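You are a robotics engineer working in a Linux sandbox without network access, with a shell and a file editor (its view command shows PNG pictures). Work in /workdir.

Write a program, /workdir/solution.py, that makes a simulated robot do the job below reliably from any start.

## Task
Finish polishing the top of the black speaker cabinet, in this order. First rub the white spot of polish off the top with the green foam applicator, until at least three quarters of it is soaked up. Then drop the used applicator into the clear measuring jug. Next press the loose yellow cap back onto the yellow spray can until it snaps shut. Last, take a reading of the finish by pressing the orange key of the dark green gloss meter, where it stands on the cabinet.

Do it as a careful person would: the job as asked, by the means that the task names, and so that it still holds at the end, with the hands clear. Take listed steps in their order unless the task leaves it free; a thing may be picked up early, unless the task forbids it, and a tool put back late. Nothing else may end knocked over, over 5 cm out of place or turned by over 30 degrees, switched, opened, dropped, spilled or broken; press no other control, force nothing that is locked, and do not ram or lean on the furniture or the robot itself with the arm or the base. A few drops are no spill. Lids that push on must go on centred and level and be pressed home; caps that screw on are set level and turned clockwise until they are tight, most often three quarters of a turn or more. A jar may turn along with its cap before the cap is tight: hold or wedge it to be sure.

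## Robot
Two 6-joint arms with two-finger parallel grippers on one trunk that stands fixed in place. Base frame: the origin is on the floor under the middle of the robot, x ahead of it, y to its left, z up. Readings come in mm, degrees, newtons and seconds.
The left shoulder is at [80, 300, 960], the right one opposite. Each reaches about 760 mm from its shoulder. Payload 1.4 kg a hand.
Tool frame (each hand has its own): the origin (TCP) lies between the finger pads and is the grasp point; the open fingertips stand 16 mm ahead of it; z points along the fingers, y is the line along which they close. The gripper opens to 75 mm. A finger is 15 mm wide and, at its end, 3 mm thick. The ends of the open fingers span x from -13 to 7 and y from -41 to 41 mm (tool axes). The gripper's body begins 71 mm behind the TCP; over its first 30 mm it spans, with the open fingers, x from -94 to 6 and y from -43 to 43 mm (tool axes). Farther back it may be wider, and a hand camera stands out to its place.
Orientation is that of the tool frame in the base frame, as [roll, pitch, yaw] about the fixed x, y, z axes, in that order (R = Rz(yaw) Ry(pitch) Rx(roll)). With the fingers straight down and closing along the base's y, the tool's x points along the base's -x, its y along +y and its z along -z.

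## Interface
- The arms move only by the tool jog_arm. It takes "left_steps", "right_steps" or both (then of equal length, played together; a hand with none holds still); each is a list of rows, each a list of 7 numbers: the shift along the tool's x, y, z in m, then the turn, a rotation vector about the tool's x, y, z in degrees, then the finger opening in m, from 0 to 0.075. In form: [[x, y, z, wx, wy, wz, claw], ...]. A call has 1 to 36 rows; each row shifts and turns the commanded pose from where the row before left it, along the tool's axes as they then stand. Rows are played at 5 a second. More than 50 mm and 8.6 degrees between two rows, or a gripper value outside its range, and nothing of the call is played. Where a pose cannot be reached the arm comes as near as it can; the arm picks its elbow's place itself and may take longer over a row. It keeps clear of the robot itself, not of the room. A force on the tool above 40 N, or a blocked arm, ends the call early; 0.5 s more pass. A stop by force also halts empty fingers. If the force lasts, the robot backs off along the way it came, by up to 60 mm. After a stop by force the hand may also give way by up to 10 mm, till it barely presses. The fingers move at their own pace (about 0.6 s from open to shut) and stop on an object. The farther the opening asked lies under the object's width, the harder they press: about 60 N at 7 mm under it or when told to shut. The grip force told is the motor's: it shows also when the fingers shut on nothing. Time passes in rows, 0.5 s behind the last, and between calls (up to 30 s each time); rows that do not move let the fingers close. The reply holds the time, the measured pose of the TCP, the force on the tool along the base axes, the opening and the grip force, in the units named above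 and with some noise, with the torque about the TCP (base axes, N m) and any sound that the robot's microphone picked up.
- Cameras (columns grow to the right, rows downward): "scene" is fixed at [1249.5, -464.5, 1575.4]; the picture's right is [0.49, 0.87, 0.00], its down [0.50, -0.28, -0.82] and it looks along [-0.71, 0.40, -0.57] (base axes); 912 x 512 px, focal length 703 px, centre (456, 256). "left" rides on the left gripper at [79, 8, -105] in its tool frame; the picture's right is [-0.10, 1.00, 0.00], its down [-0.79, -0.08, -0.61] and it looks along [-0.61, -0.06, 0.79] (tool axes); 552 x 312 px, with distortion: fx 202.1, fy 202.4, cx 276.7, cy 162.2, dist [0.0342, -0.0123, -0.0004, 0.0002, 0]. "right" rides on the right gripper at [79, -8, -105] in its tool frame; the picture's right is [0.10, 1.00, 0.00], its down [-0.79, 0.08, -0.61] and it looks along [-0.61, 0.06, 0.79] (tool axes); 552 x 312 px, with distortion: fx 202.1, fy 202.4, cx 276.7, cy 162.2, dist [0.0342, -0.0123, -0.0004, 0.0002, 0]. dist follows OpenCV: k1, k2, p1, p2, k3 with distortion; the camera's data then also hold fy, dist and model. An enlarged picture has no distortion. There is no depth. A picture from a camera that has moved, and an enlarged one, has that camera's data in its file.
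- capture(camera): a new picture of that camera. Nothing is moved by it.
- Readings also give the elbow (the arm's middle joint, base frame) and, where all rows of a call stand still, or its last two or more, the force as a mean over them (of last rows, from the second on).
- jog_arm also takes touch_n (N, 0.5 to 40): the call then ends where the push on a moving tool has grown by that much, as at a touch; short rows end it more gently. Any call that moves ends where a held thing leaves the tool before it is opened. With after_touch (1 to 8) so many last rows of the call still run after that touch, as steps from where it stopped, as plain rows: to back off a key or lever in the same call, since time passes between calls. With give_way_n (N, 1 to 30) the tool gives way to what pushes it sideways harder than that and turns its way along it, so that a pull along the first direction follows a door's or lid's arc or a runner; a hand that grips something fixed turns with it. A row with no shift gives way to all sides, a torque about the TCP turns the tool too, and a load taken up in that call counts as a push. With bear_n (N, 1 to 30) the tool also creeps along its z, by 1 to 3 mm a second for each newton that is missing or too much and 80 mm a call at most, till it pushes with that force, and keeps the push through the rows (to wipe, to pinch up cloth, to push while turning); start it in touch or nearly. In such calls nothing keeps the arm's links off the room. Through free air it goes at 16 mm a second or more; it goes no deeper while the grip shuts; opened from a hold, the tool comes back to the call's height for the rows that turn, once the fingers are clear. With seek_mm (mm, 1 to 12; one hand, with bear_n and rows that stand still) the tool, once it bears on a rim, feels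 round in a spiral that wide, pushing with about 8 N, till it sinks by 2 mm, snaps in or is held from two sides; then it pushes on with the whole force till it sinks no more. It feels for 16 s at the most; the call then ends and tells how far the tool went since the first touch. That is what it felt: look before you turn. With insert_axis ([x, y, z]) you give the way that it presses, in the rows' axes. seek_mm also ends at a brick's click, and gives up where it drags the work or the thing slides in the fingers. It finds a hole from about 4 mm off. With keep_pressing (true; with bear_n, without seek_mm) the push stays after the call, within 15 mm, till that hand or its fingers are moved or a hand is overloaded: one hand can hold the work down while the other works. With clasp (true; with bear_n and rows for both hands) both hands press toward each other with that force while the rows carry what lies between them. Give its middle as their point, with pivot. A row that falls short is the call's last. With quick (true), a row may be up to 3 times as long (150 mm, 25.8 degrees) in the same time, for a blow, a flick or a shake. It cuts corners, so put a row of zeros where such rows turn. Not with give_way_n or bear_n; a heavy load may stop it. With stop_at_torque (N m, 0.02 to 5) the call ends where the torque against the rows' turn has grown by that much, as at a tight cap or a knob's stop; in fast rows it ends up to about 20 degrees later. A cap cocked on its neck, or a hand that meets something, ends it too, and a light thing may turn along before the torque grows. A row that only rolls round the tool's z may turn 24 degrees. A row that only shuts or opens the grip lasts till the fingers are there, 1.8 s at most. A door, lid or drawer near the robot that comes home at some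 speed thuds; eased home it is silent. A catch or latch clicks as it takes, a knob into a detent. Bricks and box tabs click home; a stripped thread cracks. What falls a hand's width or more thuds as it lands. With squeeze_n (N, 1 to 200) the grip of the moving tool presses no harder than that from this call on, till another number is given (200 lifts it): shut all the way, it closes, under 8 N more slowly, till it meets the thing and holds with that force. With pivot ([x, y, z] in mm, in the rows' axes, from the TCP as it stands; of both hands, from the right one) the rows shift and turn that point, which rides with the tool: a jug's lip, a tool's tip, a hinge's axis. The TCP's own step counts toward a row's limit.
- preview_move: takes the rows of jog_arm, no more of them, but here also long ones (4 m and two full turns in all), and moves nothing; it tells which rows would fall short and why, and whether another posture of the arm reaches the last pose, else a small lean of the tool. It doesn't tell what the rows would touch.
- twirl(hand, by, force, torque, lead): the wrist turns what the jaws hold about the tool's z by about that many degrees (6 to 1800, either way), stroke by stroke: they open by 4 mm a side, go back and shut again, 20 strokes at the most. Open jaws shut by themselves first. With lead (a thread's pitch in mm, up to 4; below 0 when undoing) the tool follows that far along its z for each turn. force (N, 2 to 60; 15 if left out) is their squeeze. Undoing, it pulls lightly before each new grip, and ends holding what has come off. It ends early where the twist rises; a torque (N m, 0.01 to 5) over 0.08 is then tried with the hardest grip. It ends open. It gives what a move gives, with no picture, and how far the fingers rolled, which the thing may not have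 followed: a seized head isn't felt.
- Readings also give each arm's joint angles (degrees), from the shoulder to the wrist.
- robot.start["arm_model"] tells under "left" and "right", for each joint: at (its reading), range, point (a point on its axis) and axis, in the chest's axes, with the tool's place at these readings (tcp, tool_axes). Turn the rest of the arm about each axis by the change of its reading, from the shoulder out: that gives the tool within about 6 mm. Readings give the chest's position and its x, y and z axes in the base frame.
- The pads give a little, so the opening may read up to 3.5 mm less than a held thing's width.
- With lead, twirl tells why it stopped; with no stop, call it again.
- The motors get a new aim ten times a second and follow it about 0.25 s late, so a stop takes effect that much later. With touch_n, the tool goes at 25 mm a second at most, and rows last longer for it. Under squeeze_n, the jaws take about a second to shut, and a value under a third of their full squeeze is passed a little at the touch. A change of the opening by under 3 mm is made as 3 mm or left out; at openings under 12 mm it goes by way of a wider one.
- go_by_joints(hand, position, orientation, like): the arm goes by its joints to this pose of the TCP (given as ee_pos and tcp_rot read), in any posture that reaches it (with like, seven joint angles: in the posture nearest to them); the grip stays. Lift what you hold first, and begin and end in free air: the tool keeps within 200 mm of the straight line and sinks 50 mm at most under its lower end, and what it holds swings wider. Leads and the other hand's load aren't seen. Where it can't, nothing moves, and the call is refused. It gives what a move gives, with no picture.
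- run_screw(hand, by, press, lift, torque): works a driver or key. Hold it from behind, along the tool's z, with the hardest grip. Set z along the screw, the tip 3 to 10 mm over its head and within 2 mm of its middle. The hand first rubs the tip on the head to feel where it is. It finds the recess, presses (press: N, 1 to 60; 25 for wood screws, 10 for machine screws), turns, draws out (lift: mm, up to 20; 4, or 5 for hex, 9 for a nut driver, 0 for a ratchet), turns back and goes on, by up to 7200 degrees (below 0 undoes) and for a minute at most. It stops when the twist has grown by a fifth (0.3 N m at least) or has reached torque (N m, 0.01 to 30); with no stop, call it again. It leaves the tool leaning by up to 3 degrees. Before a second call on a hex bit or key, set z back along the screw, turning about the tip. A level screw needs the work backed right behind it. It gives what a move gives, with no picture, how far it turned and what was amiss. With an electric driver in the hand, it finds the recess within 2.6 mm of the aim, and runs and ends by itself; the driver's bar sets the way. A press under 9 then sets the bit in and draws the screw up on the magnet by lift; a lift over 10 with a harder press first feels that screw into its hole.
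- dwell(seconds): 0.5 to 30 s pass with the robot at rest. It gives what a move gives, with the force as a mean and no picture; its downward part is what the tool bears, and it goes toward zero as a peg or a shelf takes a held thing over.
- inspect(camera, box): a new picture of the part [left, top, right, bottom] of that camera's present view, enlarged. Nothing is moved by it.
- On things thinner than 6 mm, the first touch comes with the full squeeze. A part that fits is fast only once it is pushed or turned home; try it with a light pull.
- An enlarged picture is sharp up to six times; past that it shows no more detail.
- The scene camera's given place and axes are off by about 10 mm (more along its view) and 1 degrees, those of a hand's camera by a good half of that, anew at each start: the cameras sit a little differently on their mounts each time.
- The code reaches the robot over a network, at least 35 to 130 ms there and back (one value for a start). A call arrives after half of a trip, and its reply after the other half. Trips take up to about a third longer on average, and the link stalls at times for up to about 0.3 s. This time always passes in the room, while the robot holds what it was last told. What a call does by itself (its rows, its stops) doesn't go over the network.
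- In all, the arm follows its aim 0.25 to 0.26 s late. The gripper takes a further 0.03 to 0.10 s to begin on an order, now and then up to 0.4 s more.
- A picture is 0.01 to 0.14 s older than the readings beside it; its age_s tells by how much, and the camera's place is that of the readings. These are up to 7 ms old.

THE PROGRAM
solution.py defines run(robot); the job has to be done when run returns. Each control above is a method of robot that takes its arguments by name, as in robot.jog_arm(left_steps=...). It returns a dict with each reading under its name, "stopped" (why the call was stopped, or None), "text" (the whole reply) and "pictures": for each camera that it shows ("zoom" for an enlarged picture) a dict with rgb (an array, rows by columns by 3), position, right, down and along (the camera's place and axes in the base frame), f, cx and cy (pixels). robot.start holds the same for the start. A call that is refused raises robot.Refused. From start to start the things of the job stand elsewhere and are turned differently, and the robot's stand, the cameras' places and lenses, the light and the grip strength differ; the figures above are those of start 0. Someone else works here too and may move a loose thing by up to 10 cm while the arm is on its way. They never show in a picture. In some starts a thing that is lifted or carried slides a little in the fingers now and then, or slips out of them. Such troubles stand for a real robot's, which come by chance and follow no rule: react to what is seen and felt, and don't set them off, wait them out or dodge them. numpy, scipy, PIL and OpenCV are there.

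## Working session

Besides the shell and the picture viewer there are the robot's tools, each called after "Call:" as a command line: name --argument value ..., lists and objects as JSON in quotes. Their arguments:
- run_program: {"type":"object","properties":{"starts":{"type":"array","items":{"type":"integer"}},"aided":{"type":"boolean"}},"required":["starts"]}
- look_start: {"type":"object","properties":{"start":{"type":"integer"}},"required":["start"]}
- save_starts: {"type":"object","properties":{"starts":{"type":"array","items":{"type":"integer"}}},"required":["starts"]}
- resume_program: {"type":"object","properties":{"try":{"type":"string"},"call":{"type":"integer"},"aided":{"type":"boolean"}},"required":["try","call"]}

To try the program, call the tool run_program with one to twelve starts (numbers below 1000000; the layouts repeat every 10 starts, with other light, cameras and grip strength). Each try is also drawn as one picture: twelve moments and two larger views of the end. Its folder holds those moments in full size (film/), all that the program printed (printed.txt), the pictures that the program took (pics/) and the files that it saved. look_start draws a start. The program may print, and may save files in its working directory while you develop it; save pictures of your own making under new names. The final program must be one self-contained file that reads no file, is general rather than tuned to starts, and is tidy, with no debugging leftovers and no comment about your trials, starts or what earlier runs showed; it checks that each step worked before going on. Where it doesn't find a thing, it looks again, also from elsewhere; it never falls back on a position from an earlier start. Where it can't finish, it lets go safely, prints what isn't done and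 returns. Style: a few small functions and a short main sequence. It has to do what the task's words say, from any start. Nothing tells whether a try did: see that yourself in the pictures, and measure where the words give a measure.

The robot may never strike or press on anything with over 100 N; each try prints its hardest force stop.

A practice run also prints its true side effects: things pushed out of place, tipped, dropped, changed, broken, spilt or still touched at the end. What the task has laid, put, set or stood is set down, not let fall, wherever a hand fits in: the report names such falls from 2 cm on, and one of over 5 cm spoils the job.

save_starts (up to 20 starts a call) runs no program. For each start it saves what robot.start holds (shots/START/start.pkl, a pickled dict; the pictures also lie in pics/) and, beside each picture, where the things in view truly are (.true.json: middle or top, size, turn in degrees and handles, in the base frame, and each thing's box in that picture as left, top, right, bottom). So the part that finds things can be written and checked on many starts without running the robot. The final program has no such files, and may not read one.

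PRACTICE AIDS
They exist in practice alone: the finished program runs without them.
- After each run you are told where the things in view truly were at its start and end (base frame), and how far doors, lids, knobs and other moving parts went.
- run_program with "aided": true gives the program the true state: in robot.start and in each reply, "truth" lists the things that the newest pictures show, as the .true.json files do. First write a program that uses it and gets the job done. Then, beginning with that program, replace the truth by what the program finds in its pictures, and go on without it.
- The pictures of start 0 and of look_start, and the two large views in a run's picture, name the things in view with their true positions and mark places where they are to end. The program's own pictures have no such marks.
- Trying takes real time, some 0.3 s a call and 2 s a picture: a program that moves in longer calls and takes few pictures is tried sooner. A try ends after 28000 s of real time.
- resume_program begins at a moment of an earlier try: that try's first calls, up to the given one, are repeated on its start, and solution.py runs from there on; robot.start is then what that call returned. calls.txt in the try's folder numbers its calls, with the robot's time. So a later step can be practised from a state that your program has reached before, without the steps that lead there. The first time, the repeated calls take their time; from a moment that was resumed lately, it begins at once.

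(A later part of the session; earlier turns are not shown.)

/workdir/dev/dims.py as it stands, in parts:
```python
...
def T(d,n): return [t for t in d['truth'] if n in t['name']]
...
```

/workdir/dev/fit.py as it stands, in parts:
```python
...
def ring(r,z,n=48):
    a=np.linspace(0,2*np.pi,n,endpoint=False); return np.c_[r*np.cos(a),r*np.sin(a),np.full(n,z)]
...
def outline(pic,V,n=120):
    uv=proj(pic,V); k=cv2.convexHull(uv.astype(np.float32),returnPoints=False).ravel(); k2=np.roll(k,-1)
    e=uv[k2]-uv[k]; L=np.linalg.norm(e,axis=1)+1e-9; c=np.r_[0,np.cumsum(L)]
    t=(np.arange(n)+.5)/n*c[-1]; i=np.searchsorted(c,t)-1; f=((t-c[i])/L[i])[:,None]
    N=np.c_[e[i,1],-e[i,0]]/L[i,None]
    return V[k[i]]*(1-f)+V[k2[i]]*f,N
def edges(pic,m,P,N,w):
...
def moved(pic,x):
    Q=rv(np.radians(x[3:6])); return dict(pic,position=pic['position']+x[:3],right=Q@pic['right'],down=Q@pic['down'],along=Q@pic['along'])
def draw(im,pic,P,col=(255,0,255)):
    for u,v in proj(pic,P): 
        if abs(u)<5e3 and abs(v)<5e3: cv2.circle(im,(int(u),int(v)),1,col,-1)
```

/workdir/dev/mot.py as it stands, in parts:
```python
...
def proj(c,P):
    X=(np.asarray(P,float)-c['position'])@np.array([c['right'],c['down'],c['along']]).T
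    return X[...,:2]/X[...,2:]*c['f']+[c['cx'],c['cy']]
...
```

Call:
run_program --starts '[21,22,23,24,25,26,27,28,29,30]' --aided true

```text
start 21: the program ran to its end; ended at 5 s after 8 calls; force stops 0; side effects: none; picture: runs/005_start21/film.png
truly, at the start (base frame, mm): green foam applicator middle [540.0, 220.0, 767.0]; measuring jug middle [540.0, 365.0, 823.0], turned 90.0 degrees; furniture polish can middle [466.0, -117.0, 847.0], turned -106.0 degrees; orange meter key middle [573.0, -30.0, 816.0], slid to -0.0 (shut 0.0, open 3.0); masking disc middle [542.0, 271.0, 747.0], turned 90.0 degrees; masking disc middle [543.0, 478.0, 747.0], turned 127.0 degrees; lid middle [600.0, -140.0, 776.0], turned 90.0 degrees; gloss meter middle [540.0, -30.0, 781.0], turned 90.0 degrees; masked speaker cabinet middle [542.0, 355.0, 584.0], turned 90.0 degrees; masking disc middle [543.0, 684.0, 747.0], turned 164.0 degrees
truly, at the end (base frame, mm): green foam applicator middle [540.0, 220.0, 767.0]; measuring jug middle [540.0, 365.0, 823.0], turned 90.0 degrees; furniture polish can middle [466.0, -117.0, 847.0], turned -106.0 degrees; orange meter key middle [573.0, -30.0, 816.0], slid to -0.0 (shut 0.0, open 3.0); masking disc middle [542.0, 271.0, 747.0], turned 90.0 degrees; lid middle [600.0, -140.0, 776.0], turned 90.0 degrees; masking disc middle [543.0, 478.0, 747.0], turned 127.0 degrees; gloss meter middle [540.0, -30.0, 781.0], turned 90.0 degrees
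truly, parts that move: orange meter key slides from 0 (shut) to 3 (open) mm: -0 at the start, -0 to -0 on the way, -0 at the end

start 22: the program ran to its end; ended at 5 s after 8 calls; force stops 0; side effects: none; picture: runs/005_start22/film.png
truly, at the start (base frame, mm): green foam applicator middle [533.0, 127.0, 767.0]; measuring jug middle [540.0, 265.0, 823.0], turned 90.0 degrees; furniture polish can middle [476.0, -214.0, 847.0], turned -1.0 degrees; orange meter key middle [573.0, -130.0, 816.0], slid to -0.0 (shut 0.0, open 3.0); masking disc middle [543.0, 378.0, 747.0], turned 127.0 degrees; lid middle [600.0, -240.0, 776.0], turned 90.0 degrees; masking disc middle [542.0, 171.0, 747.0], turned 90.0 degrees; gloss meter middle [540.0, -130.0, 781.0], turned 90.0 degrees; masking disc middle [543.0, 584.0, 747.0], turned 164.0 degrees; masked speaker cabinet middle [542.0, 255.0, 584.0], turned 90.0 degrees
truly, at the end (base frame, mm): green foam applicator middle [533.0, 127.0, 767.0]; measuring jug middle [540.0, 265.0, 823.0], turned 90.0 degrees; furniture polish can middle [476.0, -214.0, 847.0], turned -1.0 degrees; orange meter key middle [573.0, -130.0, 816.0], slid to -0.0 (shut 0.0, open 3.0); masking disc middle [542.0, 171.0, 747.0], turned 90.0 degrees; gloss meter middle [540.0, -130.0, 781.0], turned 90.0 degrees; lid middle [600.0, -240.0, 776.0], turned 90.0 degrees; masking disc middle [543.0, 378.0, 747.0], turned 127.0 degrees
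truly, parts that move: orange meter key slides from 0 (shut) to 3 (open) mm: -0 at the start, -0 to -0 on the way, -0 at the end

start 23: the program ran to its end; ended at 5 s after 8 calls; force stops 0; side effects: none; picture: runs/005_start23/film.png
truly, at the start (base frame, mm): green foam applicator middle [590.0, 120.0, 767.0]; measuring jug middle [590.0, 265.0, 823.0], turned 90.0 degrees; furniture polish can middle [511.0, -203.0, 847.0], turned -103.0 degrees; orange meter key middle [623.0, -130.0, 816.0], slid to -0.0 (shut 0.0, open 3.0); masking disc middle [593.0, 378.0, 747.0], turned 127.0 degrees; masking disc middle [592.0, 171.0, 747.0], turned 90.0 degrees; gloss meter middle [590.0, -130.0, 781.0], turned 90.0 degrees; lid middle [650.0, -240.0, 776.0], turned 90.0 degrees; masked speaker cabinet middle [592.0, 255.0, 584.0], turned 90.0 degrees; masking disc middle [593.0, 584.0, 747.0], turned 164.0 degrees
truly, at the end (base frame, mm): green foam applicator middle [590.0, 120.0, 767.0]; measuring jug middle [590.0, 265.0, 823.0], turned 90.0 degrees; furniture polish can middle [511.0, -203.0, 847.0], turned -103.0 degrees; orange meter key middle [623.0, -130.0, 816.0], slid to -0.0 (shut 0.0, open 3.0); masking disc middle [592.0, 171.0, 747.0], turned 90.0 degrees; gloss meter middle [590.0, -130.0, 781.0], turned 90.0 degrees; masking disc middle [593.0, 378.0, 747.0], turned 127.0 degrees; lid middle [650.0, -240.0, 776.0], turned 90.0 degrees
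truly, parts that move: orange meter key slides from 0 (shut) to 3 (open) mm: -0 at the start, -0 to -0 on the way, -0 at the end

start 24: the program crashed; ended at 0 s after 1 calls; force stops 0; side effects: none; picture: runs/005_start24/film.png
truly, at the start (base frame, mm): green foam applicator middle [540.0, 170.0, 767.0]; measuring jug middle [540.0, 315.0, 823.0], turned 90.0 degrees; furniture polish can middle [501.0, -167.0, 847.0], turned 98.0 degrees; orange meter key middle [573.0, -80.0, 816.0], slid to -0.0 (shut 0.0, open 3.0); masking disc middle [542.0, 221.0, 747.0], turned 90.0 degrees; masking disc middle [543.0, 428.0, 747.0], turned 127.0 degrees; lid middle [600.0, -190.0, 776.0], turned 90.0 degrees; gloss meter middle [540.0, -80.0, 781.0], turned 90.0 degrees; masked speaker cabinet middle [542.0, 305.0, 584.0], turned 90.0 degrees; masking disc middle [543.0, 634.0, 747.0], turned 164.0 degrees
truly, at the end (base frame, mm): green foam applicator middle [540.0, 170.0, 767.0]; measuring jug middle [540.0, 315.0, 823.0], turned 90.0 degrees; furniture polish can middle [501.0, -167.0, 847.0], turned 98.0 degrees; orange meter key middle [573.0, -80.0, 816.0], slid to -0.0 (shut 0.0, open 3.0); masking disc middle [542.0, 221.0, 747.0], turned 90.0 degrees; masking disc middle [543.0, 428.0, 747.0], turned 127.0 degrees; lid middle [600.0, -190.0, 776.0], turned 90.0 degrees; gloss meter middle [540.0, -80.0, 781.0], turned 90.0 degrees; masked speaker cabinet middle [542.0, 305.0, 584.0], turned 90.0 degrees; masking disc middle [543.0, 634.0, 747.0], turned 164.0 degrees
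truly, parts that move: orange meter key slides from 0 (shut) to 3 (open) mm: -0 at the start, -0 to -0 on the way, -0 at the end
Traceback (most recent call last):
  File "solution.py", line 7, in run
    a.go([330,y,1010],down_pose(0,28)); a.hold(.075)
    ~~~~^^^^^^^^^^^^^^^^^^^^^^^^^^^^^^
  File "/workdir/dev/mot.py", line 30, in go
    s.jog(s.rows([(p,R)],step),**k)
    ~~~~~^^^^^^^^^^^^^^^^^^^^^^^^^^
  File "/workdir/dev/mot.py", line 25, in jog
    s.r=s.robot.jog_arm(**{s.side+'_steps':rows[i:i+36]},**k)
        ~~~~~~~~~~~~~~~^^^^^^^^^^^^^^^^^^^^^^^^^^^^^^^^^^^^^^
Refused: 0.0751 is not a number from 0 to 0.075

start 25: the program ran to its end; ended at 5 s after 8 calls; force stops 0; side effects: none; picture: runs/005_start25/film.png
truly, at the start (base frame, mm): green foam applicator middle [540.0, 170.0, 767.0]; measuring jug middle [540.0, 315.0, 823.0], turned 90.0 degrees; furniture polish can middle [504.0, -184.0, 847.0], turned -32.0 degrees; orange meter key middle [573.0, -80.0, 816.0], slid to -0.0 (shut 0.0, open 3.0); masking disc middle [542.0, 221.0, 747.0], turned 90.0 degrees; masking disc middle [543.0, 428.0, 747.0], turned 127.0 degrees; lid middle [600.0, -190.0, 776.0], turned 90.0 degrees; gloss meter middle [540.0, -80.0, 781.0], turned 90.0 degrees; masked speaker cabinet middle [542.0, 305.0, 584.0], turned 90.0 degrees; masking disc middle [543.0, 634.0, 747.0], turned 164.0 degrees
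truly, at the end (base frame, mm): green foam applicator middle [540.0, 170.0, 767.0]; measuring jug middle [540.0, 315.0, 823.0], turned 90.0 degrees; furniture polish can middle [504.0, -184.0, 847.0], turned -32.0 degrees; orange meter key middle [573.0, -80.0, 816.0], slid to -0.0 (shut 0.0, open 3.0); masking disc middle [542.0, 221.0, 747.0], turned 90.0 degrees; lid middle [600.0, -190.0, 776.0], turned 90.0 degrees; masking disc middle [543.0, 428.0, 747.0], turned 127.0 degrees; gloss meter middle [540.0, -80.0, 781.0], turned 90.0 degrees
truly, parts that move: orange meter key slides from 0 (shut) to 3 (open) mm: -0 at the start, -0 to -0 on the way, -0 at the end

start 26: the program ran to its end; ended at 6 s after 8 calls; force stops 0; side effects: aerosol tipped; aerosol on the floor; aerosol was pushed out of place; picture: runs/005_start26/film.png
truly, at the start (base frame, mm): green foam applicator middle [490.0, 120.0, 767.0]; measuring jug middle [490.0, 265.0, 823.0], turned 90.0 degrees; furniture polish can middle [409.0, -261.0, 847.0], turned -86.0 degrees; orange meter key middle [523.0, -130.0, 816.0], slid to -0.0 (shut 0.0, open 3.0); lid middle [550.0, -240.0, 776.0], turned 90.0 degrees; gloss meter middle [490.0, -130.0, 781.0], turned 90.0 degrees; masking disc middle [493.0, 378.0, 747.0], turned 127.0 degrees; masking disc middle [492.0, 171.0, 747.0], turned 90.0 degrees; masked speaker cabinet middle [492.0, 255.0, 584.0], turned 90.0 degrees; masking disc middle [493.0, 584.0, 747.0], turned 164.0 degrees
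truly, at the end (base frame, mm): green foam applicator middle [490.0, 120.0, 767.0]; measuring jug middle [490.0, 265.0, 823.0], turned 90.0 degrees; orange meter key middle [523.0, -130.0, 816.0], slid to -0.0 (shut 0.0, open 3.0); masking disc middle [492.0, 171.0, 747.0], turned 90.0 degrees; lid middle [550.0, -240.0, 776.0], turned 90.0 degrees; gloss meter middle [490.0, -130.0, 781.0], turned 90.0 degrees; masking disc middle [493.0, 378.0, 747.0], turned 127.0 degrees
truly, parts that move: orange meter key slides from 0 (shut) to 3 (open) mm: -0 at the start, -0 to -0 on the way, -0 at the end

start 27: the program ran to its end; ended at 5 s after 8 calls; force stops 0; side effects: none; picture: runs/005_start27/film.png
truly, at the start (base frame, mm): green foam applicator middle [540.0, 220.0, 767.0]; measuring jug middle [540.0, 365.0, 823.0], turned 90.0 degrees; furniture polish can middle [480.0, -104.0, 847.0], turned -8.0 degrees; orange meter key middle [573.0, -30.0, 816.0], slid to -0.0 (shut 0.0, open 3.0); masking disc middle [542.0, 271.0, 747.0], turned 90.0 degrees; masking disc middle [543.0, 478.0, 747.0], turned 127.0 degrees; lid middle [600.0, -140.0, 776.0], turned 90.0 degrees; gloss meter middle [540.0, -30.0, 781.0], turned 90.0 degrees; masked speaker cabinet middle [542.0, 355.0, 584.0], turned 90.0 degrees; masking disc middle [543.0, 684.0, 747.0], turned 164.0 degrees
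truly, at the end (base frame, mm): green foam applicator middle [540.0, 220.0, 767.0]; measuring jug middle [540.0, 365.0, 823.0], turned 90.0 degrees; furniture polish can middle [480.0, -104.0, 847.0], turned -8.0 degrees; orange meter key middle [573.0, -30.0, 816.0], slid to -0.0 (shut 0.0, open 3.0); masking disc middle [542.0, 271.0, 747.0], turned 90.0 degrees; lid middle [600.0, -140.0, 776.0], turned 90.0 degrees; masking disc middle [543.0, 478.0, 747.0], turned 127.0 degrees; gloss meter middle [540.0, -30.0, 781.0], turned 90.0 degrees
truly, parts that move: orange meter key slides from 0 (shut) to 3 (open) mm: -0 at the start, -0 to -0 on the way, -0 at the end

start 28: the program ran to its end; ended at 6 s after 8 calls; force stops 0; side effects: none; picture: runs/005_start28/film.png
truly, at the start (base frame, mm): green foam applicator middle [590.0, 170.0, 767.0]; measuring jug middle [590.0, 315.0, 823.0], turned 90.0 degrees; furniture polish can middle [537.0, -201.0, 847.0], turned 145.0 degrees; orange meter key middle [623.0, -80.0, 816.0], slid to -0.0 (shut 0.0, open 3.0); masking disc middle [592.0, 221.0, 747.0], turned 90.0 degrees; masking disc middle [593.0, 428.0, 747.0], turned 127.0 degrees; lid middle [650.0, -190.0, 776.0], turned 90.0 degrees; gloss meter middle [590.0, -80.0, 781.0], turned 90.0 degrees; masked speaker cabinet middle [592.0, 305.0, 584.0], turned 90.0 degrees; masking disc middle [593.0, 634.0, 747.0], turned 164.0 degrees
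truly, at the end (base frame, mm): green foam applicator middle [590.0, 170.0, 767.0]; measuring jug middle [590.0, 315.0, 823.0], turned 90.0 degrees; furniture polish can middle [537.0, -201.0, 847.0], turned 145.0 degrees; orange meter key middle [623.0, -80.0, 816.0], slid to -0.0 (shut 0.0, open 3.0); masking disc middle [592.0, 221.0, 747.0], turned 90.0 degrees; lid middle [650.0, -190.0, 776.0], turned 90.0 degrees; gloss meter middle [590.0, -80.0, 781.0], turned 90.0 degrees; masking disc middle [593.0, 428.0, 747.0], turned 127.0 degrees
truly, parts that move: orange meter key slides from 0 (shut) to 3 (open) mm: -0 at the start, -0 to -0 on the way, -0 at the end

start 29: the program ran to its end; ended at 6 s after 8 calls; force stops 0; side effects: none; picture: runs/005_start29/film.png
truly, at the start (base frame, mm): green foam applicator middle [540.0, 170.0, 767.0]; measuring jug middle [540.0, 315.0, 823.0], turned 90.0 degrees; furniture polish can middle [462.0, -159.0, 847.0], turned 20.0 degrees; orange meter key middle [573.0, -80.0, 816.0], slid to -0.0 (shut 0.0, open 3.0); masking disc middle [542.0, 221.0, 747.0], turned 90.0 degrees; masking disc middle [543.0, 428.0, 747.0], turned 127.0 degrees; lid middle [600.0, -190.0, 776.0], turned 90.0 degrees; gloss meter middle [540.0, -80.0, 781.0], turned 90.0 degrees; masked speaker cabinet middle [542.0, 305.0, 584.0], turned 90.0 degrees; masking disc middle [543.0, 634.0, 747.0], turned 164.0 degrees
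truly, at the end (base frame, mm): green foam applicator middle [540.0, 170.0, 767.0]; measuring jug middle [540.0, 315.0, 823.0], turned 90.0 degrees; furniture polish can middle [462.0, -159.0, 847.0], turned 20.0 degrees; orange meter key middle [573.0, -80.0, 816.0], slid to -0.0 (shut 0.0, open 3.0); masking disc middle [542.0, 221.0, 747.0], turned 90.0 degrees; lid middle [600.0, -190.0, 776.0], turned 90.0 degrees; gloss meter middle [540.0, -80.0, 781.0], turned 90.0 degrees; masking disc middle [543.0, 428.0, 747.0], turned 127.0 degrees
truly, parts that move: orange meter key slides from 0 (shut) to 3 (open) mm: -0 at the start, -0 to -0 on the way, -0 at the end

start 30: the program ran to its end; ended at 6 s after 8 calls; force stops 0; side effects: none; picture: runs/005_start30/film.png
truly, at the start (base frame, mm): green foam applicator middle [546.0, 131.0, 767.0]; measuring jug middle [540.0, 265.0, 823.0], turned 90.0 degrees; furniture polish can middle [498.0, -219.0, 847.0], turned -78.0 degrees; orange meter key middle [573.0, -130.0, 816.0], slid to -0.0 (shut 0.0, open 3.0); masking disc middle [543.0, 378.0, 747.0], turned 127.0 degrees; lid middle [600.0, -240.0, 776.0], turned 90.0 degrees; masking disc middle [542.0, 171.0, 747.0], turned 90.0 degrees; gloss meter middle [540.0, -130.0, 781.0], turned 90.0 degrees; masked speaker cabinet middle [542.0, 255.0, 584.0], turned 90.0 degrees; masking disc middle [543.0, 584.0, 747.0], turned 164.0 degrees
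truly, at the end (base frame, mm): green foam applicator middle [546.0, 131.0, 767.0]; measuring jug middle [540.0, 265.0, 823.0], turned 90.0 degrees; furniture polish can middle [498.0, -219.0, 847.0], turned -78.0 degrees; orange meter key middle [573.0, -130.0, 816.0], slid to -0.0 (shut 0.0, open 3.0); masking disc middle [542.0, 171.0, 747.0], turned 90.0 degrees; gloss meter middle [540.0, -130.0, 781.0], turned 90.0 degrees; masking disc middle [543.0, 378.0, 747.0], turned 127.0 degrees; lid middle [600.0, -240.0, 776.0], turned 90.0 degrees
truly, parts that move: orange meter key slides from 0 (shut) to 3 (open) mm: -0 at the start, -0 to -0 on the way, -0 at the end
```

```bash
cd /workdir && cat > dev/tips.py <<'E'
from fit import *
import glob
np.set_printoptions(precision=1,suppress=True,linewidth=200)
out={'left':[],'right':[]}; ims=[]
for f in sorted(glob.glob('runs/005_*/data.pkl')):
    for l in pickle.load(open(f,'rb')):
        p=l['h']; g=cv2.GaussianBlur(p['rgb'],(0,0),.8).mean(2); m=g<105
        lab,n=ndimage.label(m); tips=[]
        pt=dict(p,position=l['R'].T@(p['position']-l['p']),right=l['R'].T@p['right'],down=l['R'].T@p['down'],along=l['R'].T@p['along'])
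        for s in (-1,1):
            u,v=proj(pt,[0,s*43,-10]); k=lab[int(v),int(u)]
            vv,uu=np.nonzero(lab==k); u0,v0=proj(pt,[5,s*38,16]); near=np.hypot(uu-u0,vv-v0)<70
            vv,uu=vv[near],uu[near]; top=vv<=vv.min()+1
            tips.append((uu[top].mean()+.5,vv.min()))
        tips=np.array(tips)
        def f2(z): return np.r_[(proj(pt,np.array([[z[0],z[1]-38.5,z[2]],[z[0],z[1]+38.5,z[2]]]))-tips).ravel()]
        r=least_squares(f2,[5,0,16.]); print(f[9:16],l['side'],r.x,r.fun,l['w'])
        out[l['side']].append((pt,tips,r.x))
        if len(ims)<4: ims.append(p['rgb'][:310])
allx=np.array([o[2] for h in out for o in out[h]]); print(np.median(allx,0),allx.mean(0),allx.std(0))
pickle.dump(out,open('dev/tips.pkl','wb'))
cv2.imwrite('dev/a.png',np.vstack([np.hstack(ims[:2]),np.hstack(ims[2:])])[...,::-1])
E
python3 dev/tips.py
```

```text
start21 left [ 9.6  0.5 17. ] [-0.  -0.3  0.   0.3] 75.0
start21 right [ 9.7 -2.8  5.6] [ 0.1 -0.9 -0.1  0.9] 75.0
start22 left [ 8.7 -6.1 16.8] [-0.  -0.1  0.   0.1] 75.0
start22 right [23.8  2.9 10.4] [-0.4  4.7  0.4 -4.9] 75.0
start23 left [ 7.9  3.  15.2] [-0.3 -3.4  0.3  3.3] 74.9
start23 right [18.3 -4.2 15.3] [  1.7 -19.1  -1.7  19.8] 74.9
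start25 left [ 9.2 -0.1 10.9] [-0.1 -0.7  0.1  0.7] 74.9
start25 right [ 8.1 -0.7 22.6] [  3.7 -42.7  -3.8  44.1] 74.9
start26 left [16.6 -3.3  7.7] [-0.2 -2.   0.2  1.9] 75.0
start26 right [14.8 -0.8  7.9] [-0.1  1.1  0.1 -1.1] 75.0
start27 left [13.  -2.7  3.6] [ 0.1  1.1 -0.1 -1. ] 75.0
start27 right [ 3.4 -0.2 12.4] [ 0.1 -0.8 -0.1  0.9] 75.0
start28 left [11.6  2.9 32.6] [-0.7 -8.5  0.7  8.2] 75.0
start28 right [ 8.9 -0.1  7.2] [ 0.2 -1.8 -0.2  1.9] 75.0
start29 left [ 4.5  0.4 16.7] [-0.1 -1.   0.1  0.9] 74.9
start29 right [16.8 -5.1 11.8] [  2.8 -31.8  -2.9  32.9] 74.9
start30 left [16.6  0.2  3.6] [-0.2 -2.2  0.2  2.2] 75.0
start30 right [12.7 -2.2 20.2] [  2.7 -31.   -2.8  32. ] 75.0
[10.7 -0.4 12.1] [11.9 -1.  13.2] [5.  2.6 7.1]
```

View /workdir/dev/a.png

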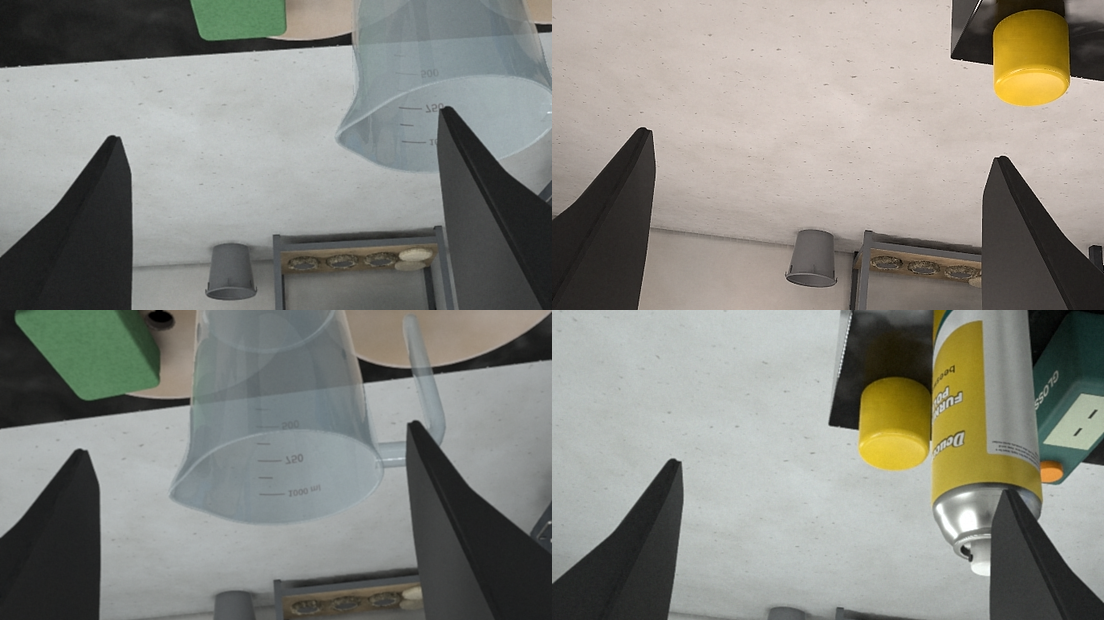

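```bash
cd /workdir && cat > dev/fing.py <<'E'
from fit import *
np.set_printoptions(precision=2,suppress=True,linewidth=200)
out=pickle.load(open('dev/tips.pkl','rb'))
L=[(pt,x) for h in out for pt,t,x in out[h] if abs(proj(pt,np.array([[x[0],x[1]-38.5,x[2]],[x[0],x[1]+38.5,x[2]]]))-t).max()<3]
print(len(L))
def V(z,s): return np.array([(7,37.8,16),(7,z[0],16),(z[1],z[2],16),(-30,z[3],-12),(7,z[4],-2)])*[1,s,1]
z=np.array([40,-5,37.5,37.5,47.]); X=np.array([np.r_[np.array([7,0,16])-x,0,0,0] for _,x in L])
for w in (10,6,4,3):
    obs=[]
    for i,(p,_) in enumerate(L):
        m=cv2.GaussianBlur(p['rgb'],(0,0),.7).mean(2)<112
        for s in (-1,1):
            q=moved(p,X[i]); P,N=outline(q,V(z,s),100); E,ok=edges(q,m,P,N,w)
            from scipy.optimize import nnls
            Wt=np.array([nnls(np.vstack([V(z,s).T,100*np.ones(5)]),np.r_[a,100])[0] for a in P[ok]])
            obs.append((i,s,Wt,N[ok],E[ok]))
    def f(y):
        XX=y[5:].reshape(-1,6)
        return np.concatenate([((proj(moved(L[i][0],XX[i]),Wt@V(y[:5],s))-E)*N).sum(1) for i,s,Wt,N,E in obs]+[(XX/[5,5,5,.3,.3,.3]).ravel()*2])
    y=least_squares(f,np.r_[z,X.ravel()],loss='soft_l1',max_nfev=12).x; z=y[:5]; X=y[5:].reshape(-1,6); print(z,np.median(abs(f(y))))
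print(X.mean(0),X.std(0))
ims=[]
for i in (0,len(L)-1):
    p=L[i][0]; im=p['rgb'].copy(); q=moved(p,X[i])
    for s in(-1,1): draw(im,q,outline(q,V(z,s),50)[0])
    ims.append(im[:310])
cv2.imwrite('dev/a.png',np.hstack(ims)[...,::-1])
E
python3 dev/fing.py
cat > dev/jug.py <<'E'
from dims import *
X,D=pickle.load(open('dev/dims.pkl','rb'))
ims=[]
for k,s in enumerate((0,1,2,4)):
    d=pickle.load(open(f'runs/003_start{s}/data.pkl','rb'))
    p=moved(d['scene'][4],X[k]); im=p['rgb'].copy(); c=np.array(T(d,'jug')[0]['centre'])*[1,1,0]+[0,-15,751]
    draw(im,p,c+ring(59,145)); draw(im,p,c+ring(48,0),(255,0,0))
    u=int(proj(p,c+[0,0,70])[0]); u=np.clip(u,250,im.shape[1]-250); ims.append(im[:505,u-250:u+250])
a=cv2.imread('dev/a.png')
b=np.vstack([np.hstack(ims[:2]),np.hstack(ims[2:])])[...,::-1]
cv2.imwrite('dev/a.png',np.vstack([cv2.resize(a,(1000,281)),b]))
E
python3 dev/jug.py
```

```text
11
[40.41 -3.63 37.7  38.44 46.8 ] 0.5475095203723856
[41.36 -3.58 37.76 38.56 45.01] 0.43986377256508735
[40.83 -4.21 37.79 38.36 44.22] 0.3257363818192488
[40.73 -4.39 37.79 38.32 44.03] 0.2948766561880937
[-1.12  1.28  3.06 -0.09 -0.04  0.03] [4.14 2.28 5.24 0.2  0.1  0.3 ]
```

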